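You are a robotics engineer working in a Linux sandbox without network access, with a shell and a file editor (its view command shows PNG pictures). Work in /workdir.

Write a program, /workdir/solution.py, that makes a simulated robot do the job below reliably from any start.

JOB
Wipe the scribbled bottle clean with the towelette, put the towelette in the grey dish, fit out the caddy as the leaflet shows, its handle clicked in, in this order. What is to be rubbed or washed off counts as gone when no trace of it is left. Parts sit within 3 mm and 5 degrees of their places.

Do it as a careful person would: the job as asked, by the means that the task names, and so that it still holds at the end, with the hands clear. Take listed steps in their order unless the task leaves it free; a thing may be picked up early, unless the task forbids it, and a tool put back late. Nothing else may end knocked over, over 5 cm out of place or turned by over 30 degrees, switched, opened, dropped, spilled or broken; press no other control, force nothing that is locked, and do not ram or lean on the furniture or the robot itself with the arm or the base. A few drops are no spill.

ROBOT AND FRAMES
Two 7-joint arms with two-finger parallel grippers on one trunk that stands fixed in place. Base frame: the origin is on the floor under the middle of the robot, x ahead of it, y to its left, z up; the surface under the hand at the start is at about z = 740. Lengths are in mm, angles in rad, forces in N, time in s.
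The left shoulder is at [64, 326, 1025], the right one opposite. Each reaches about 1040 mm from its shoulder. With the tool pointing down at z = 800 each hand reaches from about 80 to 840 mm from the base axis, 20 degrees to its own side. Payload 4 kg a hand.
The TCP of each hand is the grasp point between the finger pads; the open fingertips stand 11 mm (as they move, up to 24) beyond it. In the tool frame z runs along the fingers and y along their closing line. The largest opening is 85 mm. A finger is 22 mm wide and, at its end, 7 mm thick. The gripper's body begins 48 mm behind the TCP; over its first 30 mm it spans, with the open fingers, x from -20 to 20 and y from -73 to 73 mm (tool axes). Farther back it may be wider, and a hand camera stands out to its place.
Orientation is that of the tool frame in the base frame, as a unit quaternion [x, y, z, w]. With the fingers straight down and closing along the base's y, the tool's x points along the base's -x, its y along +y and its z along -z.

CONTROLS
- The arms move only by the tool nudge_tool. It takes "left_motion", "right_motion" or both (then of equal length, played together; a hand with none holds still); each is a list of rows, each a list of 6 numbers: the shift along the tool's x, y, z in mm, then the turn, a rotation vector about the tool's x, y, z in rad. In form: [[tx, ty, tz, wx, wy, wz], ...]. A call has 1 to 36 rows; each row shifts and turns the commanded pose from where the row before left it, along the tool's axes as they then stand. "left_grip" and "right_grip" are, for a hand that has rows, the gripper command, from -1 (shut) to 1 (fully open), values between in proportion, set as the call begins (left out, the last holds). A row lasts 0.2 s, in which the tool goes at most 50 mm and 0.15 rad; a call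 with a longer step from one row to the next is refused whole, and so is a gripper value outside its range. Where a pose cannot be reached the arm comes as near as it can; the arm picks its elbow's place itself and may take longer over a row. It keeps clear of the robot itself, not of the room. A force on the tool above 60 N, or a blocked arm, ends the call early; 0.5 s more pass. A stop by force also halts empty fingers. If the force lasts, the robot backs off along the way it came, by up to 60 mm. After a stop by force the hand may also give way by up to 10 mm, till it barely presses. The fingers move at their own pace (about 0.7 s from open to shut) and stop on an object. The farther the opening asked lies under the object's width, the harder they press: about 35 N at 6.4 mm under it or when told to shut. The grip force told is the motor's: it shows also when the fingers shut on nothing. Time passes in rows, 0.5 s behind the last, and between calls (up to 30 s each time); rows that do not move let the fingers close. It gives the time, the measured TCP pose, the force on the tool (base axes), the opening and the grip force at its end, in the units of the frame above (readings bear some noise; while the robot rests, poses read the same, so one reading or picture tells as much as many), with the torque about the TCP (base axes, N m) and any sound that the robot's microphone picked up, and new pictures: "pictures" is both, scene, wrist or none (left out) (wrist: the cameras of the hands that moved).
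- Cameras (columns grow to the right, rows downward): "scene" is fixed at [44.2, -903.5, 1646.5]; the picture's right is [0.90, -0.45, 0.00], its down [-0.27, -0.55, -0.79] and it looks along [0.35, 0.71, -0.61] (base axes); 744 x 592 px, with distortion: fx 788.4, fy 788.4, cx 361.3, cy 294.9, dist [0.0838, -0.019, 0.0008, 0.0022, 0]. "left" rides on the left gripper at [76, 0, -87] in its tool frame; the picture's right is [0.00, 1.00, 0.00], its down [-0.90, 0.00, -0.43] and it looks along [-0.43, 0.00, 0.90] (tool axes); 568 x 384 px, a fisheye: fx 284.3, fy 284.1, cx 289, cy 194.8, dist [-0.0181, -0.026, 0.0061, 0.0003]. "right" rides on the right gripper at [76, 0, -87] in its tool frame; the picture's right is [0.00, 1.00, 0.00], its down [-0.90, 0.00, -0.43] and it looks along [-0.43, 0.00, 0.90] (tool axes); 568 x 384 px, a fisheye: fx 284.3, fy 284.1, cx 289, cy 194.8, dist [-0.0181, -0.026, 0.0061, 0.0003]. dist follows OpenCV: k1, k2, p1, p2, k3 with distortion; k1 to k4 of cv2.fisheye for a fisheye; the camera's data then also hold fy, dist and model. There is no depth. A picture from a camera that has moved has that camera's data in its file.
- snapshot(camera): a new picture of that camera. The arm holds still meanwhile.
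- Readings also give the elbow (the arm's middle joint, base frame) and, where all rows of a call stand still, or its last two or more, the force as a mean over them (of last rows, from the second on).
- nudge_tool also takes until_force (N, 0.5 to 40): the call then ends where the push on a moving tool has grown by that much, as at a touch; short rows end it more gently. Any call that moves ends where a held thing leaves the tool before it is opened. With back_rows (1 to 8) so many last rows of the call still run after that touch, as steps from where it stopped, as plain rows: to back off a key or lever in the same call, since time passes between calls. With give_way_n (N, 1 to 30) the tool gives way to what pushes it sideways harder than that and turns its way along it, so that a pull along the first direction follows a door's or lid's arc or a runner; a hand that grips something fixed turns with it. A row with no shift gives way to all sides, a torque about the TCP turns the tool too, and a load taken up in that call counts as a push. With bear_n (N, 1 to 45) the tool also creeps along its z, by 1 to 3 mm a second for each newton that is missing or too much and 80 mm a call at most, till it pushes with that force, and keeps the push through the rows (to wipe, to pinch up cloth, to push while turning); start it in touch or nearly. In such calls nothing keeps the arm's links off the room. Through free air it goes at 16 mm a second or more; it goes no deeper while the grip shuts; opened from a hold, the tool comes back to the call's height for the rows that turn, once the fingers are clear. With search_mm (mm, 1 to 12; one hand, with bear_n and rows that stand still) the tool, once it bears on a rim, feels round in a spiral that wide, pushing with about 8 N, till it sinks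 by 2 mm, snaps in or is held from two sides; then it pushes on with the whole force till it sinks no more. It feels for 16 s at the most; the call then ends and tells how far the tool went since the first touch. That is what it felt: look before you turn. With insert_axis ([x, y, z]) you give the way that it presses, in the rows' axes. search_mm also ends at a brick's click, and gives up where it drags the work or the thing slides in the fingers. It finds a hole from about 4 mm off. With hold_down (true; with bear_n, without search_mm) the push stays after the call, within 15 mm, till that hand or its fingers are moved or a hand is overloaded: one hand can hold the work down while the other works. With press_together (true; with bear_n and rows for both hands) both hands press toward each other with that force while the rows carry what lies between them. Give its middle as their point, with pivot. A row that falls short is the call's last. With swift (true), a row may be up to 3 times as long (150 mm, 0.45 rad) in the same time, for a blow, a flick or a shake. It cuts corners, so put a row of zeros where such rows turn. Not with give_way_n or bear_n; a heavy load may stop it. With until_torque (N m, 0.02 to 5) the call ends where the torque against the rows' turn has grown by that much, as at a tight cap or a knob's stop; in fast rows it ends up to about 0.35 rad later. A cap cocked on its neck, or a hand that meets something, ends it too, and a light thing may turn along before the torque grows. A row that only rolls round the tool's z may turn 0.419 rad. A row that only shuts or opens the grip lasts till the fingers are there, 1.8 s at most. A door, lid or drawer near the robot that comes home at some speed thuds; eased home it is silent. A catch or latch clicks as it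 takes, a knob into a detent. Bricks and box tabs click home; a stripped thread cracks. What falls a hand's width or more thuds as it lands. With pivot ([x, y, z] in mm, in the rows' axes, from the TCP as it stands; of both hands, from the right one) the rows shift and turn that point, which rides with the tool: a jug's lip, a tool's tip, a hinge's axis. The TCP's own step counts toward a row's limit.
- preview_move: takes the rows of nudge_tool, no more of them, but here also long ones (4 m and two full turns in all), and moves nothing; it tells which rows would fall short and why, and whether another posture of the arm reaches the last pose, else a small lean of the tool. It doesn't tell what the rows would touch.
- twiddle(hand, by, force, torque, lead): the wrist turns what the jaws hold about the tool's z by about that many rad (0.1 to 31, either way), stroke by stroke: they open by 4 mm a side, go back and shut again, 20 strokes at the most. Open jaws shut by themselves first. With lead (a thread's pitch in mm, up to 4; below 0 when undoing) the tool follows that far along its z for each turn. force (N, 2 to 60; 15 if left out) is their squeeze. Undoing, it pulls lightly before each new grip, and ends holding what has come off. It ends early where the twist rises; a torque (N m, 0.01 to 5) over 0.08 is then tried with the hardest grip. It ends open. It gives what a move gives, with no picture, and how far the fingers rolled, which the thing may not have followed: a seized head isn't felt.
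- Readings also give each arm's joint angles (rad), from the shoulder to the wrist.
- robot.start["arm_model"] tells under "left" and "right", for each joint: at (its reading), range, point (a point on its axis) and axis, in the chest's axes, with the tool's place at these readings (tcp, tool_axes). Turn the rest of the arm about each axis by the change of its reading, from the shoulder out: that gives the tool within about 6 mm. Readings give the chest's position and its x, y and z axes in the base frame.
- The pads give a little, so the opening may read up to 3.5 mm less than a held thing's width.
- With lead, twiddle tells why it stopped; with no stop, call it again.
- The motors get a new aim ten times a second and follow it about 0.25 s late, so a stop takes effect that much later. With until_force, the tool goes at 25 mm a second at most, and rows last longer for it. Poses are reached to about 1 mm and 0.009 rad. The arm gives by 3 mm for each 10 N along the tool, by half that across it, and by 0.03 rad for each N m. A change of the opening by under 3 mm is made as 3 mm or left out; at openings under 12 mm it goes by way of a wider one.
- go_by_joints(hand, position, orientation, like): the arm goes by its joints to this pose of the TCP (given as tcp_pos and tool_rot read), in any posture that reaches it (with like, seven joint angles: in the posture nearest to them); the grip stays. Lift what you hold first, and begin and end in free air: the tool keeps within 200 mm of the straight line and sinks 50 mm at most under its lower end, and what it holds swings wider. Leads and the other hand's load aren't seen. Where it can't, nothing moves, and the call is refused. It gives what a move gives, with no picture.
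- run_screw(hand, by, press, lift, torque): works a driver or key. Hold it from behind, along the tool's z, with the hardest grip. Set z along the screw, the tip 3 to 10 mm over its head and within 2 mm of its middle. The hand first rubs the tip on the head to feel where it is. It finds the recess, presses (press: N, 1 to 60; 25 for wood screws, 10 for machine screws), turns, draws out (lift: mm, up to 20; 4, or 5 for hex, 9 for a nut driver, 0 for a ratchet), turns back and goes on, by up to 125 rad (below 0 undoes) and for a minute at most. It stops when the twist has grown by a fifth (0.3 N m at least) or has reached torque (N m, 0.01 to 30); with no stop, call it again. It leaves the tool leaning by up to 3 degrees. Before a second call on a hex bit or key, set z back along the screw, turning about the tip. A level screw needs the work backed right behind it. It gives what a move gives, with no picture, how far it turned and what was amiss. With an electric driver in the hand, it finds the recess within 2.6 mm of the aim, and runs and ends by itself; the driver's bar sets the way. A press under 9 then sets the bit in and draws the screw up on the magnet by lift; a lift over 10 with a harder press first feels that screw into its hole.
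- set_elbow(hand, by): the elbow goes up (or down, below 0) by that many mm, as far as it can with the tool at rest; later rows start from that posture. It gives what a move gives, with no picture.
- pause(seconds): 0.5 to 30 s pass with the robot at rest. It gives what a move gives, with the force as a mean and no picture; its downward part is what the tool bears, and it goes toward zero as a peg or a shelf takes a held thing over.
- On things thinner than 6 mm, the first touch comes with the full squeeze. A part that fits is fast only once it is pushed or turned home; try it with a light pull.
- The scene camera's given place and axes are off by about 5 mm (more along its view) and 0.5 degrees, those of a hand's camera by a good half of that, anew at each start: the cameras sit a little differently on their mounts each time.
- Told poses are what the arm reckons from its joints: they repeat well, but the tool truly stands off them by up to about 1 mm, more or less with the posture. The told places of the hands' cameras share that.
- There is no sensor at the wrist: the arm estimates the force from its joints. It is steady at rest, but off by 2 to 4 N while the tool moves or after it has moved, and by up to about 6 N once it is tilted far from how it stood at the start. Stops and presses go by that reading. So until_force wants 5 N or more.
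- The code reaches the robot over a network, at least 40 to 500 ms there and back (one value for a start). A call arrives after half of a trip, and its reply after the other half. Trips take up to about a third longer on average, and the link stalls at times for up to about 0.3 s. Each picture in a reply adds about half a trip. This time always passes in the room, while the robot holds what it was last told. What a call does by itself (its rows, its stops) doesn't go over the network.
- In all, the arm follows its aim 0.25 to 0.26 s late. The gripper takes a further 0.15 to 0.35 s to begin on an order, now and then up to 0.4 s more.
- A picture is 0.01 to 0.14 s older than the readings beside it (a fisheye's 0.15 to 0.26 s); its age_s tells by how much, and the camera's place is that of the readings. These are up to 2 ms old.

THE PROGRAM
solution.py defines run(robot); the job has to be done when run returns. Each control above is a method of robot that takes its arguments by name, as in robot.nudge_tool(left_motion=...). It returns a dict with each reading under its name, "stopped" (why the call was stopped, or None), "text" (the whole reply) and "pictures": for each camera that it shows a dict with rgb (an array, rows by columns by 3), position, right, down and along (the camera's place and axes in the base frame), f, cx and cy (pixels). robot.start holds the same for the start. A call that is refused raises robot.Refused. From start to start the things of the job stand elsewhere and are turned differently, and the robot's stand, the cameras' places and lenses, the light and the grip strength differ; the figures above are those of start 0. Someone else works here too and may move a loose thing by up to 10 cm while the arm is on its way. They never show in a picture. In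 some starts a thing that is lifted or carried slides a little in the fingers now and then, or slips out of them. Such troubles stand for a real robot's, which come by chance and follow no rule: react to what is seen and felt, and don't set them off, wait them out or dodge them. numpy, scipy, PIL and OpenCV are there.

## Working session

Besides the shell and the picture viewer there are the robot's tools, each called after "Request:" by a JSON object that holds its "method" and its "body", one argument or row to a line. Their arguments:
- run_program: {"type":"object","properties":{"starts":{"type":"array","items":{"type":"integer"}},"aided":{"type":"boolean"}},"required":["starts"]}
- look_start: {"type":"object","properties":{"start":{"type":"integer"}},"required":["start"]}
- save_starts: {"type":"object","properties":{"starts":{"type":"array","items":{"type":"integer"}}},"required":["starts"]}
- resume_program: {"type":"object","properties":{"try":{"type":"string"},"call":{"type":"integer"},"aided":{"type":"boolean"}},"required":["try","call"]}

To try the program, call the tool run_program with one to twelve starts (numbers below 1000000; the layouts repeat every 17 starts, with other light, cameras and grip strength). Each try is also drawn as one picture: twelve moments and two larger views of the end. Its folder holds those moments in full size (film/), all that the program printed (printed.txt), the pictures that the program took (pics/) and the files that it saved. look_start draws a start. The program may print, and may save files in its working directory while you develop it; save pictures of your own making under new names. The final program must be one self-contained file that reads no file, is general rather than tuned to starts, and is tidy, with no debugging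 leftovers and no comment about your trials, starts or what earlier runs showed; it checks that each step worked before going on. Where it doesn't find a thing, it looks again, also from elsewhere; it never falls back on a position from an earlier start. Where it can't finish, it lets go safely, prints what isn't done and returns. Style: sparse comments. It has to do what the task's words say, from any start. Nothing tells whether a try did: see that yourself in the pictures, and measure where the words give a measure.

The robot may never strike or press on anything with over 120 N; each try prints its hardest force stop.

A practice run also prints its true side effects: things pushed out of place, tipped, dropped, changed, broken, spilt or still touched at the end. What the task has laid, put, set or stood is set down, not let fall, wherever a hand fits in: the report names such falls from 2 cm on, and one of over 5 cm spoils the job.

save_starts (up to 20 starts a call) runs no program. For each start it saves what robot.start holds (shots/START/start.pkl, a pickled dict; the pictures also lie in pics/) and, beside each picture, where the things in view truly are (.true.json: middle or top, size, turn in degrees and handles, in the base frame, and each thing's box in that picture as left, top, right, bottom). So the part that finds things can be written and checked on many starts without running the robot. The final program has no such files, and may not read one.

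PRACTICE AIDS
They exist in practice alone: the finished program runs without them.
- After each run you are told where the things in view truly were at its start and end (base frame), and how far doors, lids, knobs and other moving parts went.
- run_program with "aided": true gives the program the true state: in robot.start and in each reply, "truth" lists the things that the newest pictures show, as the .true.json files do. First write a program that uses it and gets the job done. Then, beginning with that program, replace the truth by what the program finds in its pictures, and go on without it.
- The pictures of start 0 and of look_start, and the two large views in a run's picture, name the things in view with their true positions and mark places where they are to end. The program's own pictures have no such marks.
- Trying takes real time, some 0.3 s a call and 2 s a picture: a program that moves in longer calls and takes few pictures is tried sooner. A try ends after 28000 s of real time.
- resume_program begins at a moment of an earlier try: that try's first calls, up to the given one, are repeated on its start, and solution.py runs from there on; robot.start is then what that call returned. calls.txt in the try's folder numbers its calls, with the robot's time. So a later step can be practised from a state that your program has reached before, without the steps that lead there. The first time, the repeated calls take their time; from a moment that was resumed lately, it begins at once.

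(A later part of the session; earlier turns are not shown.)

```bash
cd /workdir/dev; cat src/30_vision.py src/35_finding.py
```

```text
# ---------------------------------------------------------------- pictures

MOUNT = frame((76, 0, -87.4), (0, 1, 0), unit((-0.431, 0, 0.902)))
WOOD_RGB = np.array([120.0, 90.0, 50.0])


def colour_features(rgb):
    r, g, b = np.moveaxis(np.log(rgb + 6.0), -1, 0)
    return np.stack([(r + g + b) / 3, r - g, g - b], -1)


def colour_table():
    """The chance of each colour class, for 48 levels a channel on a square-root scale."""
    levels = ((np.arange(48) + 0.5) / 48) ** 2 * 300
    features = colour_features(np.stack(np.meshgrid(levels, levels, levels, indexing='ij'), -1).reshape(-1, 3))
    table = np.zeros((len(features), FLOOR + 1))
    for colour, weight, *numbers in PALETTE:
        root = np.zeros((3, 3))
        root[np.triu_indices(3)] = numbers[3:]
        squares = (((features - numbers[:3]) @ root) ** 2).sum(1)
        table[:, colour] += weight * np.prod(np.diag(root)) * (1 + squares / 12) ** -7.5
    return (table / (table.sum(1, keepdims=True) + 0.01)).astype(np.float32)


def likeness(sheen=0.0):
    """How far each class (columns) may stand for a thing's colour (rows). Glossy rims mirror the caddy's teal."""
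    alike = np.eye(PRINT + 1, FLOOR + 1, dtype=np.float32)
    alike[PRINT] = 0.6
    alike[PRINT, [WOOD, BROWN, PALE, CREAM, SKY, FLOOR]] = 0, 0.3, 1, 1, 1, 1
    alike[PALE, [CREAM, SKY, FLOOR]] = 0.9, 0.9, 0.7
    alike[CREAM, [PALE, FLOOR]] = 0.85
    alike[SKY, PALE] = 0.7
    alike[BROWN, WOOD] = 0.35
    alike[DARK, [PURPLE, FLOOR]] = 0.5
    alike[PURPLE, DARK] = 0.6
    alike[PURPLE, BLUE] = alike[YELLOW, GREEN] = alike[PINK, PALE] = alike[PINK, PURPLE] = sheen
    return alike


def box_hits(origin, rays, boxes, grow=0.0, rounded=0.0):
    """How far each ray goes before it enters one of the boxes."""
    nearest = np.full(len(rays), np.inf)
    slopes = 1 / np.where(np.abs(rays) < 1e-9, 1e-9, rays)
    for middle, half, radius in boxes:
        size = np.maximum(half + grow - rounded * radius * np.array([1, 1, 0]), 0.3)
        centre, spread = (middle - origin) * slopes, size * np.abs(slopes)
        enter, leave = (centre - spread).max(1), (centre + spread).min(1)
        nearest = np.where((enter < leave) & (enter > 0), np.minimum(nearest, enter), nearest)
    return nearest


class Camera:
    """A hand's fisheye, with the correction of its mount as far as it is known."""

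    def __init__(self, picture):
        self.focal, self.centre = np.array([picture['f'], picture['fy']]), np.array([picture['cx'], picture['cy']])
        self.dist = picture['dist']
        self.size = np.array(picture['rgb'].shape[1::-1])
        self.correction = np.eye(4)
        self.gain = np.ones(3)
        offsets = (np.dstack(np.meshgrid(*[np.arange(1.5, n, 4) for n in self.size])) - self.centre) / self.focal
        angles = np.linspace(0, 1.4, 100)
        angle = np.interp(np.linalg.norm(offsets, axis=-1), self.bent(angles), angles)[..., None]
        self.rays = np.dstack([unit(offsets) * np.sin(angle), np.cos(angle)])
        self.lit = angle[..., 0] < 1.04

    def bent(self, angle):
        a, (k1, k2, k3, k4) = angle * angle, self.dist
        return angle * (1 + a * (k1 + a * (k2 + a * (k3 + a * k4))))

    def project(self, points):
        """Pixel columns and rows of points in the camera's axes, and whether the picture holds them."""
        x, y, z = np.moveaxis(points, -1, 0)
        radius = np.sqrt(x * x + y * y) + 1e-6
        angle = np.arctan2(radius, z)
        scale = self.bent(angle) / radius
        u, v = x * scale * self.focal[0] + self.centre[0], y * scale * self.focal[1] + self.centre[1]
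        inside = (angle < 1.04) & (u > 1) & (u < self.size[0] - 2) & (v > 1) & (v < self.size[1] - 2)
        return np.where(inside, u, 0), np.where(inside, v, 0), inside


class View:
    """A picture of a hand's camera, with its colours evened out on the table's wood."""
    table = match = rim = None

    def __init__(self, camera, picture, tcp, balls, number):
        self.camera, self.number = camera, number
        self.told = frame(tcp, picture['right'], picture['along'])
        self.told = shift(tcp) @ turn(rotvec(self.told)) @ shift(MOUNT[:3, :3].T @ MOUNT[:3, 3])
        self.robot = self.ball_depth(*balls)
        self.raw = picture['rgb']
        small = cv2.resize(self.raw, None, fx=0.25, fy=0.25, interpolation=cv2.INTER_AREA)[camera.lit] + 1.0
        red, green = small[:, 0] / small[:, 1], small[:, 1] / small[:, 2]
        wood = small[(red > 1.17) & (red < 1.75) & (green > 1.35) & (green < 2.9) & (small[:, 1] > 22)]
        if len(wood) > 300:
            camera.gain = WOOD_RGB / np.median(wood, 0)
        self.gain = camera.gain
        if View.table is None:
            View.table = colour_table()
            View.match, View.rim = View.table @ likeness().T, View.table @ likeness(0.66).T
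        levels = np.minimum(np.sqrt(self.rgb() / 300) * 48, 47).astype(np.int32)
        self.codes = (levels[..., 0] * 48 + levels[..., 1]) * 48 + levels[..., 2]
        self.depths = {}
        self.over_table = np.ones_like(camera.lit)

    def rgb(self):
        return cv2.GaussianBlur(self.raw * self.gain.astype(np.float32), (0, 0), 0.7)

    @property
    def pose(self):
        return self.told @ self.camera.correction

    @property
    def eye(self):
        return self.pose[:3, 3]

    def project(self, points):
        return self.camera.project(carry(inverse(self.pose), points))

    def code(self, u, v):
        return self.codes[(v + 0.5).astype(int), (u + 0.5).astype(int)]

    def ground(self):
        """Where the ray of every fourth pixel meets the table's plane."""
        rays = self.camera.rays @ self.pose[:3, :3].T
        return self.eye + rays * (self.eye[2] - TABLE) / np.maximum(-rays[..., 2:], 1e-3)

    def ball_depth(self, middles, radii):
        middles = carry(inverse(self.pose), middles)
        ahead = (middles[:, 2] > 0) & (np.linalg.norm(middles, axis=1) > radii + 8)
        middles, radii = middles[ahead].astype(np.float32), radii[ahead].astype(np.float32) + 1.5
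        along = self.camera.rays.astype(np.float32) @ middles.T
        inside = along ** 2 - (middles ** 2).sum(1) + radii ** 2
        depth = np.where((inside > 0) & (along > 0), along - radii, np.inf).min(-1, initial=np.inf)
        behind_fingers = np.arange(len(depth))[:, None] > 0.72 * len(depth)
        return np.where(behind_fingers, ndimage.minimum_filter(depth, 7), depth)

    def depth(self, thing):
        """The distance to a thing's boxes, for every fourth pixel."""
        key = np.round(inverse(thing.pose) @ self.pose * (200, 200, 200, 0.5)).tobytes()
        if self.depths.get(thing, (None,))[0] != key:
            T = inverse(thing.pose) @ self.pose
            rays = self.camera.rays.reshape(-1, 3) @ T[:3, :3].T
            depth = np.full(len(rays), np.inf, np.float32)
            along = rays @ (thing.middle - T[:3, 3])
            near = ((thing.middle - T[:3, 3]) ** 2).sum() - along ** 2 < (np.linalg.norm(thing.half) + 5) ** 2
            depth[near] = box_hits(T[:3, 3], rays[near], thing.boxes, 1.5)
            self.depths[thing] = key, depth.reshape(self.camera.lit.shape)
        return self.depths[thing][1]


def coarse(grid, u, v):
    return grid[(v / 4).astype(int), (u / 4).astype(int)]


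# ---------------------------------------------------------------- finding things

FACE_X, FACE_Z = np.arange(-18, 18.1, 0.5), np.arange(3, 96, 0.5)
MOUNT_PLAY = np.array([2.5, 2.5, 4, 0.005, 0.005, 0.005])


def twist(steps):
    return stacked(Rotation.from_rotvec(steps[..., 3:].reshape(-1, 3)), steps[..., :3].reshape(-1, 3))


def twist_rows(T, points, ways):
    """How a twist of the frame T moves the points along the ways."""
    local, ways = carry(inverse(T), points), ways @ T[:3, :3]
    return np.c_[ways, np.cross(local, ways)]


class Sight:
    """What one view can tell about one thing, given what else is known to stand in it."""

    def __init__(self, view, thing, others):
        self.view, self.thing = view, thing
        self.near = view.robot
        self.trust = np.where(view.over_table, 1.0, 0.1 if thing.colour in (PALE, PRINT) else 0.6)
        for other in others:
            if other.pose is not None and other.since <= view.number:
                view.depth(other)
            if other in view.depths:
                depth = view.depths[other][1]
                self.near = np.minimum(self.near, depth)
                if other.colour in (thing.colour, PRINT):
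                    covered = ndimage.binary_dilation(np.isfinite(depth))
                    self.trust[covered] = 0.4 if other.colour == PRINT and thing.colour != PALE else 0.1

    def samples(self, poses):
        """For each pose: where the thing's sample points fall in the picture, and how many pixels each stands for."""
        thing, view = self.thing, self.view
        seen_from = (inverse(view.pose) @ poses).astype(np.float32)
        turned = seen_from[:, :3, :3].transpose(0, 2, 1)
        points = thing.points.astype(np.float32) @ turned + seen_from[:, None, :3, 3]
        facing = -np.einsum('nsi,nsi->ns', thing.normals.astype(np.float32) @ turned, points)
        distance = np.sqrt(np.einsum('nsi,nsi->ns', points, points))
        u, v, shown = view.camera.project(points)
        shown &= (facing > 0) & (coarse(self.near, u, v) > distance - 8)
        return u, v, shown * facing * thing.patch * view.camera.focal[0] ** 2 / np.maximum(distance, 60) ** 3

    def evidence(self, poses):
        """For each pose: the pixels that fit the thing less those that don't, and all that should show it."""
        u, v, pixels = self.samples(poses)
        fit = 2 * View.match[self.view.code(u, v), self.thing.colours] - 1
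        return (pixels * np.where(fit > 0, fit * coarse(self.trust, u, v), fit)).sum(1), pixels.sum(1)

    def bareness(self, pose):
        """The share of the thing's place in the picture that shows the table's wood instead."""
        u, v, pixels = self.samples(pose[None])
        pixels = pixels * (self.thing.colours != BROWN)
        return (pixels * View.table[self.view.code(u, v), WOOD]).sum() / max(pixels.sum(), 450)

    def skin(self, pose, points, normals):
        """The colours at points of the thing's surface, and how squarely each is seen."""
        view = self.view
        toward = carry(inverse(pose), view.eye) - points
        u, v, shown = view.project(carry(pose, points))
        shown &= coarse(self.near, u, v) > np.linalg.norm(toward, axis=-1) - 8
        rgb = cv2.remap(view.rgb(), u.astype(np.float32), v.astype(np.float32), cv2.INTER_LINEAR)
        return rgb, shown * np.maximum((unit(toward) * normals).sum(-1), 0)

    def marks(self, pose):
        """Where thin light lines lie on the front of the scribbled bottle, and where that can be told."""
        x, z = np.meshgrid(FACE_X, FACE_Z)
        bulge = np.clip((np.abs(x) - 10) / 17, 0, 1)
        rgb, square = self.skin(pose, np.dstack([x, -1 - 15 * np.sqrt(1 - bulge ** 2), z]), (0, -1, 0))
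        level = np.log(cv2.GaussianBlur(rgb[..., 1], (0, 0), 0.8) + 12)
        clear = ndimage.minimum_filter(square, (13, 5)) > 0.2
        return clear * (level - ndimage.grey_opening(ndimage.median_filter(level, 3), (19, 1))), clear

    def edges(self, pose):
        """Points of the outline and of colour borders in plain view, their outward ways, and both colours."""
        thing, view = self.thing, self.view
        eye = carry(inverse(pose), view.eye)
        toward = unit(eye - thing.edge_points)
        front = np.einsum('nfi,ni->nf', thing.edge_faces[..., :3], toward) > 0
        colours = thing.edge_faces[..., 3].astype(int)
        border = front.all(1) & (colours[:, 0] != colours[:, 1])
        across = np.cross(toward, thing.edge_runs)
        length = np.linalg.norm(across, axis=1)
        keep = ((front[:, 0] != front[:, 1]) | border) & (length > 0.3 * np.linalg.norm(thing.edge_runs, axis=1))
        points, border, length = thing.edge_points[keep], border[keep], length[keep]
        ways = unit(across[keep]) * np.where(front[keep, :1], 1, -1)
        inner = np.where(front[keep, 0], *colours[keep].T)
        outer = np.where(border, colours[keep, 1], -1)
        distance = np.linalg.norm(points - eye, axis=1)
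        beside = box_hits(eye, unit(points + 3 * ways - eye), thing.boxes, -0.5, 0.3)
        keep = border | np.isinf(beside) | ((beside > distance - 6) & (inner != thing.colour))
        points, ways = carry(pose, points), ways @ pose[:3, :3].T
        u, v, shown = view.project(points)
        keep &= shown & (coarse(ndimage.minimum_filter(self.near, 3), u, v) > distance - 8)
        return points[keep], ways[keep], inner[keep], outer[keep], length[keep]

    def measure(self, pose, reach):
        """Looks across each edge for the place where it truly lies.

        Returns the points, their outward ways in pixels a millimetre, the pixels that each is off, and weights.
        """
        view = self.view
        points, ways, inner, outer, length = self.edges(pose)
        if not len(points):
            return points, ways, length, length
        scale = view.camera.focal[0] / np.linalg.norm(points - view.eye, axis=1)[:, None]
        steps = np.arange(-reach - 3, reach + 3.5)
        u, v, shown = view.project(points[:, None] + steps[:, None] * (ways / scale)[:, None])
        codes = view.code(u, v)
        own = np.where(outer[:, None] < 0, View.rim[codes, inner[:, None]],
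                       (1 + View.table[codes, inner[:, None]] - View.table[codes, outer[:, None]]) / 2)
        drop = (own[:, 1:-5] + own[:, 2:-4] - own[:, 4:-2] - own[:, 5:-1]) / 2
        best = (drop * np.exp(-0.5 * (steps[3:-3] / (reach + 1)) ** 2)).argmax(1)
        rows = np.arange(len(points))
        window = rows[:, None], best[:, None] + np.arange(7)
        rgb = cv2.remap(view.raw, *(a[window].astype(np.float32) for a in (u, v)), cv2.INTER_LINEAR) ** 2.0
        slope = np.einsum('nsi,ni->ns', np.diff(rgb, axis=1), unit(rgb[:, 5] - rgb[:, 1]))
        slope = np.maximum(slope * (0.5, 1, 1, 1, 1, 0.5), 0) ** 2 + 1e-6
        off = best - reach + slope @ (np.arange(6) - 2.5) / slope.sum(1)
        found = (drop[rows, best] > 0.3) & shown.all(1)
        return points, ways * scale, off, found * np.minimum(length * scale[:, 0] / 4, 1)


class Scene:
    """The things of the job, the pictures of them, and the search for their poses."""

    def __init__(self):
        self.bottles = make_bottles()
        self.scribbled, self.oil, _, self.tube = self.bottles[:4]
        self.dividers = (make_divider('long divider', 113.5), make_divider('first short divider', 69.5),
                         make_divider('second short divider', 69.5))
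        self.handle, self.caddy, self.dish = make_handle(), make_caddy(), make_dish()
        self.stand, self.leaflet, self.towelette = make_stand(), make_leaflet(), make_towelette()
        self.slots = dict(zip((self.handle, *self.dividers),
                              (shift(0, 60, 6), shift(0, 20, 5), shift(0, -20, 5), shift(0, -60, 5))))
        self.things = [self.leaflet, self.caddy, self.dish, self.stand, self.towelette, *self.slots, *self.bottles]
        self.views = []
        self.count = 0
        self.table_sides = None
        self.random = np.random.default_rng(1)

    def add_view(self, camera, picture, tcp, balls):
        view = View(camera, picture, tcp, balls, self.count)
        if self.table_sides is not None:
            view.over_table = self.inside_table(view.ground()) > 6
        self.count += 1
        self.views = self.views[-15:] + [view]
        return view

    def inside_table(self, points):
        return -(points[..., :2] @ self.table_sides[:, :2].T + self.table_sides[:, 2]).max(-1)

    def find_table(self, views):
        grid = np.stack(np.meshgrid(np.arange(100, 1200, 8), np.arange(-800, 1000, 8), TABLE), -1)[:, :, 0]
        wood = np.zeros(grid.shape[:2])
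        for view in views:
            u, v, shown = view.project(grid)
            wood = np.maximum(wood, shown * View.table[view.code(u, v), WOOD])
        labels, count = ndimage.label(ndimage.binary_opening(wood > 0.8, np.ones((4, 4))))
        if not count:
            raise Trouble('the table is not in view')
        top = labels == 1 + np.bincount(labels.ravel())[1:].argmax()
        self.table_sides = ConvexHull(grid[top][:, :2]).equations
        for view in self.views:
            view.over_table = self.inside_table(view.ground()) > 6

    def sights(self, thing, views):
        return [Sight(view, thing, [other for other in self.things if other is not thing]) for view in views]

    @staticmethod
    def score(sights, poses):
        return np.concatenate([sum(sight.evidence(poses[i:i + 400])[0] for sight in sights)
                               for i in range(0, len(poses), 400)])

    @staticmethod
    def agreement(sights, pose):
        """The share of a thing's pixels that fit, from -1 to 1, and their number."""
        fit, pixels = np.sum([sight.evidence(pose[None]) for sight in sights], 0)[:, 0]
        return fit / max(pixels, 1), pixels

    def spots(self, sights, probes, size, around=None, radius=np.inf, count=8):
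        """Places over which the views agree with the probes, each a height and a colour."""
        heights, colours = np.array(probes).T
        grid = np.stack(np.meshgrid(np.arange(150, 1050, 8), np.arange(-650, 700, 8), heights), -1)
        valid = self.inside_table(grid[:, :, 0]) > 0
        if around is not None:
            valid &= np.linalg.norm(grid[:, :, 0, :2] - around[:2], axis=-1) < radius
        votes, points = np.zeros(valid.shape), grid[valid]
        for sight in sights:
            u, v, shown = sight.view.project(points)
            shown &= coarse(sight.near, u, v) > np.linalg.norm(points - sight.view.eye, axis=-1) - 25
            fit = View.match[sight.view.code(u, v), colours.astype(int)]
            votes[valid] += (shown * (fit * coarse(sight.trust, u, v) - 0.4 * (1 - fit))).sum(1)
        votes = ndimage.gaussian_filter(np.maximum(votes, 0), max(size / 16, 0.8))
        peaks = np.argwhere((votes == ndimage.maximum_filter(votes, 2 * round(size / 16) + 3)) & (votes > 0))
        peaks = peaks[np.argsort(-votes[tuple(peaks.T)])[:count]]
        return grid[peaks[:, 0], peaks[:, 1], 0, :2]

    @staticmethod
    def resting(spots, rest, middle, yaws=12):
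        """Poses of a thing at rest, with a point of it over each spot."""
        rest = shift(*-carry(rest, middle)[:2], 0) @ rest
        return np.array([upright(x, y, TABLE, 2 * math.pi * k / yaws) @ rest
                         for x, y in spots for k in range(yaws)]).reshape(-1, 4, 4)

    def climb(self, sights, poses, steps, rounds=11):
        """Improves the best of the poses by ever smaller random steps, and returns the winner."""
        middle = sights[0].thing.middle
        scores = self.score(sights, poses)
        for k in range(rounds):
            best = np.argsort(-scores)[:max(round(20 * 0.72 ** k), 2)]
            poses, brood = poses[best], 14 + 2 * k
            draws = self.random.normal(size=(len(poses), brood, 6)) * steps * 0.76 ** k
            draws *= self.random.random(draws.shape) < 0.7
            draws[:, 0] = 0
            moves, young = twist(draws), np.repeat(poses, brood, 0)
            centres = carry(young, middle[None])[:, 0]
            moves[:, :3, 3] += centres - np.einsum('nij,nj->ni', moves[:, :3, :3], centres)
            young = moves @ young
            scores = self.score(sights, young).reshape(-1, brood)
            poses, scores = young[np.arange(len(poses)) * brood + scores.argmax(1)], scores.max(1)
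        return poses[scores.argmax()]

    def adjust(self, fits, reaches=(6, 4, 2, 2), cameras=()):
        """Fits outlines by least squares. Each fit is (sights, pose, pivot, play of a twist about the pivot).

        The mounts of the cameras named are corrected too. Returns the poses.
        """
        play = np.concatenate([fit[3] for fit in fits] + [MOUNT_PLAY] * len(cameras))
        state = np.zeros((len(fits) + len(cameras), 6))
        for row, camera in zip(state[len(fits):], cameras):
            row[:] = *camera.correction[:3, 3], *rotvec(camera.correction)
        poses = [fit[1] for fit in fits]
        for reach in reaches:
            blocks, offs, weights = [np.zeros((0, len(play)))], [[]], [[]]
            for i, (sights, _, pivot, _) in enumerate(fits):
                for sight in sights:
                    points, ways, off, weight = sight.measure(poses[i], reach)
                    rows = np.zeros((len(off), *state.shape))
                    rows[:, i] = twist_rows(pivot, points, ways)
                    if sight.view.camera in cameras:
                        rows[:, len(fits) + cameras.index(sight.view.camera)] = -twist_rows(sight.view.pose, points, ways)
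                    blocks.append(rows.reshape(len(off), len(play)))
                    offs.append(off)
                    weights.append(weight * min(1, 30 / max(weight.sum(), 1)))
            rows, off, weight = np.vstack(blocks), np.concatenate(offs), np.concatenate(weights)
            step = np.zeros(len(play))
            for width in reach * np.array([0.8, 0.5, 0.35, 0.35]):
                pull = weight / (1 + ((off - rows @ step) / width) ** 2) / 0.7 ** 2
                step = np.linalg.solve(rows.T * pull @ rows + np.diag(play ** -2.0),
                                       rows.T @ (pull * off) - state.ravel() / play ** 2)
            state += step.reshape(state.shape)
            moves = twist(state)
            poses = [pivot @ move @ inverse(pivot) @ pose for move, (_, pose, pivot, _) in zip(moves, fits)]
            for camera, move in zip(cameras, moves[len(fits):]):
                camera.correction = move
        return poses

    @staticmethod
    def outline_share(sights, pose):
        """The share of a thing's plain edges that are found where they should be, or None if there are too few.

        It is less where the edges that face one way are missing.
        """
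        hits, facing = [], []
        for sight in sights:
            points, ways, off, weight = sight.measure(pose, 2)
            hit = (weight > 0) & (np.abs(off) < 1.6)
            plain = hit | (coarse(sight.trust, *sight.view.project(points)[:2]) > 0.2)
            hits.append(hit[plain])
            facing.append(np.abs(ways[plain] @ pose[:3, :3]).argmax(1))
        hits, facing = np.concatenate(hits), np.concatenate(facing)
        if len(hits) < 10:
            return None
        return min([hits.mean()] + [2 * hits[facing == k].mean() for k in range(3) if (facing == k).sum() > 14])

    def borne_out(self, sights, pose, least=0.3):
        """Whether the pictures show the thing in this pose, as far as they can tell."""
        outline = self.outline_share(sights, pose)
        if outline is not None:
            return outline >= least
        return max(sight.bareness(pose) for sight in sights) < 0.4

    def search(self, thing, views, around=None, radius=np.inf, rests=None):
        """The best pose of a thing that rests on the table, and how well it fits."""
        sights, poses = self.sights(thing, views), []
        for rest in rests or thing.rests[:1]:
            points = carry(rest, thing.points)
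            axis = carry(rest, thing.middle) * np.c_[np.ones((4, 2)), (0.25, 0.8, 1.4, 1.95)]
            colours = thing.colours[np.linalg.norm(points - axis[:, None], axis=-1).argmin(1)]
            spots = self.spots(sights, np.c_[TABLE + axis[:, 2], colours], np.sort(thing.half)[1], around, radius)
            poses.append(self.resting(spots, rest, thing.middle))
        poses = np.concatenate(poses)
        if not len(poses):
            return None, -1
        size = min(max(thing.half.max() / 6, 10), 25)
        pose = self.climb(sights, poses, np.array([size, size, 0, 0, 0, 0.25]))
        return pose, self.agreement(sights, pose)[0]

    def tumbled(self, sights, around, radius, last):
        """The best pose of a thing that may lean or lie on something in any way."""
        thing = sights[0].thing
        anchor = np.array([0, 0, 130.0]) if thing is self.handle else thing.middle
        colour = PALE if thing is self.handle else thing.colour
        turns = Rotation.random(260, random_state=self.random)
        seeds = [stacked(turns, (x, y, z) - turns.apply(anchor))
                 for z in TABLE + np.array([20, 45, 75, 105, 140])
                 for x, y in self.spots(sights, [(z, colour)], 20, around, radius, 3)]
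        seeds += [] if last is None else [[raised(last, dz) for dz in range(-100, 1, 4)]]
        if not seeds:
            return None
        poses = np.concatenate(seeds)
        poses = poses[carry(poses, thing.points[::6])[..., 2].min(1) > TABLE - 12]
        return self.climb(sights, poses, np.array([12, 12, 12, 0.3, 0.3, 0.3]), 15) if len(poses) else None

    def cloth_heap(self, pose, views):
        """The middle of the pale patch on the table near a pose, or None."""
        steps = np.arange(-110, 111, 4)
        grid = pose[:3, 3] + np.stack(np.meshgrid(steps, steps, 6), -1)[:, :, 0]
        votes = np.zeros(grid.shape[:2])
        for sight in self.sights(self.towelette, views):
            u, v, shown = sight.view.project(grid)
            shown &= coarse(sight.near, u, v) > np.linalg.norm(grid - sight.view.eye, axis=-1) - 10
            fit = 2 * View.match[sight.view.code(u, v), PALE] - 1
            votes += shown * np.where(fit > 0, fit * (coarse(sight.trust, u, v) > 0.5), 1.5 * fit)
        depth = ndimage.distance_transform_edt(np.pad(votes > 0.3, 1))[1:-1, 1:-1]
        return grid[depth > 0.75 * depth.max()].mean(0) if depth.max() > 3.5 else None

    def find_leaflet(self, views):
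        """The leaflet leans back at the far side of the table."""
        sights = self.sights(self.leaflet, views)
        poses = np.array([upright(x, y, TABLE, yaw - math.pi / 2) for x in range(700, 1100, 30)
                          for y in range(-400, 500, 40) for yaw in (-0.3, 0, 0.3)])
        return self.climb(sights, poses, np.array([20, 25, 0, 0, 0, 0.12]))

    def find_kit(self, views, members):
        """Finds the stand by the parts that wait in it."""
        kit = make_kit({thing: self.slots[thing] for thing in members})
        others = [thing for thing in self.things if thing is not self.stand and thing not in members]
        sights = [Sight(view, kit, others) for view in views]
        sleeve = carry(self.slots[self.handle], (0, 0, 130))
        poses = self.resting(self.spots(sights, [(TABLE + sleeve[2], PALE)], 24, count=12), np.eye(4), sleeve, 48)
        if self.stand.pose is not None:
            poses = np.concatenate([poses, [self.stand.pose]])
        if not len(poses):
            return None, -1
        pose = self.climb(sights, poses, np.array([12, 12, 0, 0, 0, 0.08]), 13)
        return pose, self.agreement(sights, pose)[0]
```

```bash
cd /workdir/dev; cat src/40_cell.py
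```

```text
# ---------------------------------------------------------------- looking

SURVEY = {'right': ((480, -300, -90), (600, -90, -90), (620, -350, 90), (480, -110, 90)),
          'left': ((560, 330, 90), (590, 90, 90), (460, 230, -90), (580, 480, -90))}


def aimed(eye, target, up):
    """The tool pose whose camera, at eye, shows the target above the fingers."""
    way = unit(target - eye)
    return frame(eye, unit(up - way * (up @ way)), way) @ turn(0, 0.26, 0) @ shift(-MOUNT[:3, 3])


class Cell(Scene):
    """The robot in the scene: it takes pictures and keeps track of where things are."""

    def __init__(self, robot):
        super().__init__()
        self.robot, self.reply = robot, dict(robot.start)
        self.hands = self.left, self.right = Hand(self, 'left'), Hand(self, 'right')
        self.cameras = {hand.side: Camera(robot.start['pictures'][hand.side]) for hand in self.hands}
        self.bundle = make_bundle()
        self.walls = [block((-300, 110), (-280, 280), (0, 1110))]
        self.waiting = list(self.slots)
        self.fitted = []
        self.places = {}
        self.sounds = []

    def call(self, name, **arguments):
        try:
            reply = getattr(self.robot, name)(**arguments)
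        except self.robot.Refused as refusal:
            raise Trouble(f'{name} was refused: {refusal}')
        self.reply.update(reply)
        self.sounds += [line for line in reply['text'].splitlines() if line.startswith('heard')]
        return reply

    def holder(self, thing):
        return next((hand for hand in self.hands if hand.load is thing), None)

    def distance(self, points, radii, ignore=(), floor=TABLE - 1.5):
        """The free distance round each ball."""
        free = points[:, 2] - floor
        for wall in self.walls:
            free = np.minimum(free, box_distance(points, wall))
        for thing in self.things:
            if thing.pose is not None and thing not in ignore:
                local = carry(inverse(thing.pose), points)
                near = (np.abs(local - thing.middle) - thing.half).max(1) < radii + 80
                if near.any():
                    free[near] = np.minimum(free[near], thing.distance(local[near]))
        return free - radii

    def look(self, hand):
        """Takes a picture, and doubts every thing that it does not show in its place."""
        hand.send([hand.aim], pictures='wrist')
        balls = [h.balls(h.load is self.bundle) for h in self.hands]
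        view = self.add_view(self.cameras[hand.side], self.reply['pictures'][hand.side], hand.reading('tcp_pos'),
                             (np.vstack([b[0] for b in balls]), np.concatenate([b[1] for b in balls])))
        for h in self.hands:
            if h.load not in (None, self.bundle):
                pose = h.at @ inverse(h.grasp)
                distance, angle = gap(pose, h.load.pose)
                h.load.moved(pose, view.number if distance > 0.5 or angle > 0.004 else h.load.since, IN_HAND)
        for thing in self.things:
            if thing.pose is None or thing.doubted or thing in (self.stand, self.leaflet) or self.holder(thing):
                continue
            if thing in self.dividers and thing in self.fitted:
                continue
            bare = self.sights(thing, [view])[0].bareness(thing.pose)
            if bare > (0.25 if thing in (self.caddy, self.dish) else 0.5) + 0.25 * thing.vouched:
                self.doubt(thing, view.number)
        return view

    def doubt(self, thing, since):
        thing.doubted, thing.since, thing.front_known = True, since, False

    def views_of(self, thing, most=8):
        return [view for view in self.views if view.number >= thing.since][-most:]

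    def hidden(self, eye, points, ignore=()):
        """The share of the points that something hides from the eye."""
        lengths = np.linalg.norm(points - eye, axis=1)
        rays, hit = (points - eye) / lengths[:, None], np.zeros(len(points), bool)
        for thing in self.things:
            if thing.pose is not None and thing not in ignore:
                hit |= box_hits(carry(inverse(thing.pose), eye), rays @ thing.pose[:3, :3], thing.boxes) < lengths - 6
        for hand in self.hands:
            if hand.busy:
                middles, radii = hand.balls(False)
                along = np.clip(rays @ (middles - eye).T, 0, lengths[:, None])
                hit |= (np.linalg.norm(eye + along[..., None] * rays[:, None] - middles, axis=-1) < radii).any(1)
        return hit.mean()

    def peek(self, points, reach=260, heights=(1.45, 1.15, 0.85), toward=None, unlike=(), ignore=()):
        """Brings a free camera to where it sees the points, if possible from a new side, and takes a picture."""
        points = np.atleast_2d(points)
        target, options = points.mean(0), []
        for height in heights:
            for side in np.arange(-math.pi, math.pi, math.pi / 8):
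                way = math.cos(height) * heading(side + (toward or 0)) + math.sin(height) * UP
                eye = target + reach * way
                cost = 5 * self.hidden(eye, points, ignore) + (0 if toward is None else 2.5 * abs(side))
                cost += sum(6 * max(way @ unit(view.eye - target) - 0.6, 0) for view in unlike)
                poses = np.array([aimed(eye, target, heading(a)) for a in np.arange(8) * math.pi / 4])
                for hand in self.hands:
                    if not hand.busy and hand.load in (None, self.bundle):
                        effort = np.linalg.norm(eye - hand.aim[:3, 3]) / 600 + (hand.load is not None)
                        rolls = posture(hand.shoulder, np.array([hand.aim, *poses]))[4]
                        spins = np.abs(rolls[1:] - rolls[0])
                        options += [(cost + effort + 0.25 * spin + 3 * max(0.3 - slack, 0), hand, T)
                                    for T, spin, slack in zip(poses, spins, hand.slack(poses)) if slack > 0.04]
        tries = 0
        for _, hand, T in sorted(options, key=lambda option: option[0]):
            apart = 5.0 if hand.other.busy else None
            if hand.room(T[None], FULL_OPENING, hand.load, hand.grasp, apart=apart)[0] < 22:
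                continue
            if not hand.other.busy and np.linalg.norm(hand.other.at[:2, 3] - target[:2]) < 250:
                hand.other.park()
            try:
                hand.travel(T, None if hand.load else FULL_OPENING)
            except NoWay:
                tries += 1
                if tries == 4:
                    break
            else:
                return self.look(hand)
        raise NoWay('no camera gets a view of the place')

    def tour(self):
        """Pictures of the whole table from above."""
        views = []
        for hand in (self.right, self.left):
            if hand.busy or hand.load not in (None, self.bundle):
                continue
            if not hand.other.busy:
                hand.other.park()
            for x, y, yaw in SURVEY[hand.side]:
                try:
                    hand.travel(hanging((x, y, 1085), math.radians(yaw)), None if hand.load else FULL_OPENING)
                except NoWay:
                    continue
                views.append(self.look(hand))
        return views

    def survey(self):
        """Finds everything and corrects the mounts of both cameras on the way."""
        self.left.raise_elbow(self.left.rest)
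        x, y, yaw = SURVEY['right'][0]
        self.right.raise_elbow(hanging((x, y, 1085), math.radians(yaw)))
        views = self.tour()
        self.find_table(views)
        shares = {}
        for thing in (self.caddy, self.leaflet, self.dish, self.towelette, self.stand, *self.bottles, self.leaflet):
            if thing is self.leaflet:
                thing.pose = self.find_leaflet(views)
            elif thing is self.stand:
                pose, shares[thing] = self.find_kit(views, self.waiting)
                self.set_stand(pose, 0)
            else:
                thing.pose, shares[thing] = self.search(thing, views)
        sure = [thing for thing in (self.caddy, self.dish, *self.bottles, *self.slots)
                if shares[self.stand if thing in self.slots else thing] > 0.25]
        fits = [(self.sights(thing, views), thing.pose, thing.pivot, thing.play) for thing in sure]
        for thing, pose in zip(sure, self.adjust(fits, (6, 4, 3, 2, 2), list(self.cameras.values()))):
            thing.pose = pose
        for thing, share in shares.items():
            if share <= 0.25:
                self.doubt(self.handle if thing is self.stand else thing, 0)
        self.clear_doubts()
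        self.fence()

    def fence(self):
        """What lies beyond the things of the job has not been looked at, so the hands keep out of it."""
        corners = np.vstack([carry(thing.pose, thing.balls[:, :3]) for thing in self.things])
        far, left, right = corners[:, 0].max(), corners[:, 1].max() + 90, min(corners[:, 1].min(), -420) - 110
        self.walls += [block((0, 1500), (left, 1500), (0, 870)), block((0, 1500), (-1500, right), (0, 870)),
                       block((far + 20, 2000), (-1500, 1500), (0, 2000))]

    def set_stand(self, pose, since):
        if pose is not None:
            self.stand.moved(pose, since, STANDING)
            for thing in self.waiting:
                thing.moved(pose @ self.slots[thing], since, IN_SLOT)

    def set_caddy(self, pose, since):
        """What is in the caddy goes with it."""
        for thing in self.fitted:
            thing.pose = pose @ inverse(self.caddy.pose) @ thing.pose
            thing.since = max(thing.since, since)
        self.caddy.moved(pose, since, STANDING)

    def track(self, thing, most=8):
        """Refines a thing's pose on the pictures since it last moved; the newest must show it there."""
        view = self.views[-1]
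        newest = self.sights(thing, [view])
        if not thing.doubted:
            pose = self.adjust([(newest, thing.pose, thing.pivot, thing.freedom)], (9, 5, 3, 2))[0]
            if not self.borne_out(newest, pose):
                if thing.vouched:
                    thing.vouched = False
                    return
                self.doubt(thing, view.number)
        if thing.doubted:
            raise Trouble(f'the {thing.name} is not where it was')
        if np.linalg.norm(carry(pose, thing.middle) - thing.centre) > 3.5:
            thing.since = view.number
        views = self.views_of(thing, most)
        if len(views) > 1:
            pose = self.adjust([(self.sights(thing, views), pose, thing.pivot, thing.freedom)], (3, 2))[0]
        if thing is self.caddy:
            self.set_caddy(pose, thing.since)
        thing.pose = pose

    def hangs_still(self, hand):
        """Whether the hand's own picture shows both ends of its load where they were."""
        thing = hand.load
        points, ways, off, weight = self.sights(thing, self.views[-1:])[0].measure(thing.pose, 5)
        ends = np.abs(unit(ways) @ hand.at[:3, 1]) < 0.6
        far = np.linalg.norm(points - hand.at[:3, 3], axis=1) > 50
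        hits = (weight > 0) & (np.abs(off) < 3.5)
        return all(hits[ends & part].mean() > 0.45 for part in (far, ~far) if (ends & part).sum() > 3) and hits.any()

    def side_view(self, hand):
        """The other hand's camera looks at the load from beside the fingers, if it can."""
        thing, busy = hand.load, hand.busy
        way = hand.at[:3, 1] * np.sign(hand.at[:2, 1] @ (hand.other.rest - hand.at)[:2, 3])
        points = carry(thing.pose, thing.middle * np.array([(1, 1, 0.1), (1, 1, 0.6), (1, 1, 1.1)]))
        hand.busy = True
        try:
            self.peek(points, 210, (0.25, 0.5, 0.8), math.atan2(way[1], way[0]), ignore=(thing,))
        except NoWay:
            pass
        finally:
            hand.busy = busy

    def check_grasp(self, hand, wary=False):
        """Measures how the load sits in the fingers; it may have slid down or tipped about the pads."""
        thing, tool = hand.load, hand.at
        if thing in self.bottles and not wary and self.hangs_still(hand):
            return
        if thing in self.bottles:
            self.side_view(hand)
        sights = self.sights(thing, self.views_of(thing, 4))
        pads = tool @ shift(0, 0, tip_reach(hand.opening) - 14) @ turn(0, math.atan2(-tool[2, 0], -tool[2, 2]), 0)
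        steps = np.array([(0, 0, slide, 0, tip, 0) for tip in np.arange(-12, 13) * 0.04
                          for slide in np.arange(-10, 52, 2.0)])
        poses = pads @ twist(steps) @ inverse(pads) @ thing.pose
        pixels = self.agreement(sights, thing.pose)[1]
        scores = self.score(sights, poses) / max(pixels, 1) - np.abs(steps) @ (0, 0, 0.002, 0, 0.3, 0)
        starts = thing.pose, poses[np.where(steps[:, 4] == 0, scores, -np.inf).argmax()], poses[scores.argmax()]
        play = SWINGING if thing in self.bottles and len(sights) == 1 else IN_HAND
        fits = [self.adjust([(sights, pose, pads, play)], (6, 4, 3, 2))[0] for pose in starts]
        merits = [(self.outline_share(sights, pose) or 0) + self.agreement(sights, pose)[0] / 2 for pose in fits]
        pose = fits[np.argmax(np.add(merits, (0.08, 0.03, 0)))]
        hand.astray = pixels > 300 and not self.borne_out(sights, pose, 0.25)
        if hand.astray:
            raise Trouble(f'the {thing.name} hangs awry in the fingers')
        change = inverse(pads) @ pose @ inverse(thing.pose) @ pads
        if thing in self.bottles and np.linalg.norm(rotvec(change)) < 0.04 and abs(change[0, 3]) < 2.5:
            pose = shift(pads[:3, 2] * change[2, 3]) @ thing.pose
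        thing.pose, hand.grasp = pose, inverse(pose) @ tool

    def clear_doubts(self):
        for _ in range(3):
            for thing in self.things:
                if thing.doubted:
                    self.locate(thing)

    def locate(self, thing):
        """Finds a thing that has fallen or was moved, looking from more and more places."""
        last, thing.pose = thing.pose, None
        target = np.array([560.0, 0, TABLE + 30]) if last is None else carry(last, thing.middle)
        around = None if last is None else target.copy()
        try:
            for attempt in range(9):
                if attempt == 4:
                    views, around = self.tour(), None
                else:
                    target[2] = min(target[2], TABLE + 50)
                    cloud = target + np.array([(0, 0, 0), (50, 0, 0), (-50, 0, 0), (0, 50, 0), (0, -50, 0)])
                    self.peek(cloud, 310, unlike=self.views_of(thing, 2), ignore=(thing,))
                    views = self.views_of(thing, 3 + attempt // 2)
                if len(views) < 2:
                    continue
                pose, play, sure = self.hunt(thing, views, around, last)
                if sure:
                    break
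                if pose is not None:
                    target = carry(pose, thing.middle)
            else:
                raise GiveUp(f'the {thing.name} cannot be found')
        finally:
            thing.pose = last
        self.found(thing, pose, play, views[0].number)
        thing.vouched = last is not None and np.linalg.norm(thing.centre - carry(last, thing.middle)) < 4

    def hunt(self, thing, views, around, last):
        """The likeliest pose of a thing, the play that this pose has, and whether the pictures bear it out."""
        sights, guesses = self.sights(thing, views), []
        radius = np.inf if around is None else 330
        if thing in self.waiting:
            stand = self.find_kit(views, self.waiting)[0]
            guesses += [] if stand is None else [(stand @ self.slots[thing], IN_SLOT, 1.1)]
        elif last is not None and thing.play is not IN_HAND:
            guesses.append((last, thing.play, 1.15))
        if thing in self.places and self.caddy.pose is not None:
            guesses += [(self.caddy.pose @ place, IN_CADDY, 1.15) for place in self.places[thing][:2]]
        pose = self.search(thing, views, around, radius, thing.rests)[0]
        if pose is not None and thing in self.bottles and self.within_caddy(carry(pose, thing.middle)):
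            pose = raised(pose, CADDY_FLOOR)
        guesses.append((pose, STANDING, 1.1))
        if thing.grasps:
            guesses.append((self.tumbled(sights, around, radius, last), LOOSE, 1.0))
        best = -np.inf, None, None
        for pose, play, favour in guesses:
            if pose is not None:
                thing.pose = pose
                pose = self.adjust([(sights, pose, thing.pivot, play)], (5, 3, 2))[0]
                thing.pose = None
                best = max(best, (favour * self.score(sights, pose[None])[0], pose, play), key=lambda b: b[0])
        _, pose, play = best
        if pose is None:
            return None, None, False
        seen = [self.agreement([sight], pose) for sight in sights]
        seen = [share for share, pixels in seen if pixels > 200]
        if thing is self.towelette:
            return pose, play, len(seen) > 1 and self.cloth_heap(pose, views) is not None
        fits = len(seen) > 1 and min(seen) > -0.2 and np.mean(seen) > 0.1
        return pose, play, fits and (self.outline_share(sights, pose) or 0) > 0.35

    def within_caddy(self, points):
        return (np.abs(carry(inverse(self.caddy.pose), points)[..., :2]) < (115, 71)).all(-1)

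    def found(self, thing, pose, play, since):
        if thing is self.caddy:
            self.set_caddy(pose, since)
        elif play is IN_SLOT:
            self.set_stand(upright(*carry(pose, -self.slots[thing][:3, 3])[:2], TABLE, yaw_of(pose)), since)
        for group in (self.fitted, self.waiting):
            if thing in group and play is not IN_SLOT:
                group.remove(thing)
        thing.moved(pose, since, play)
```

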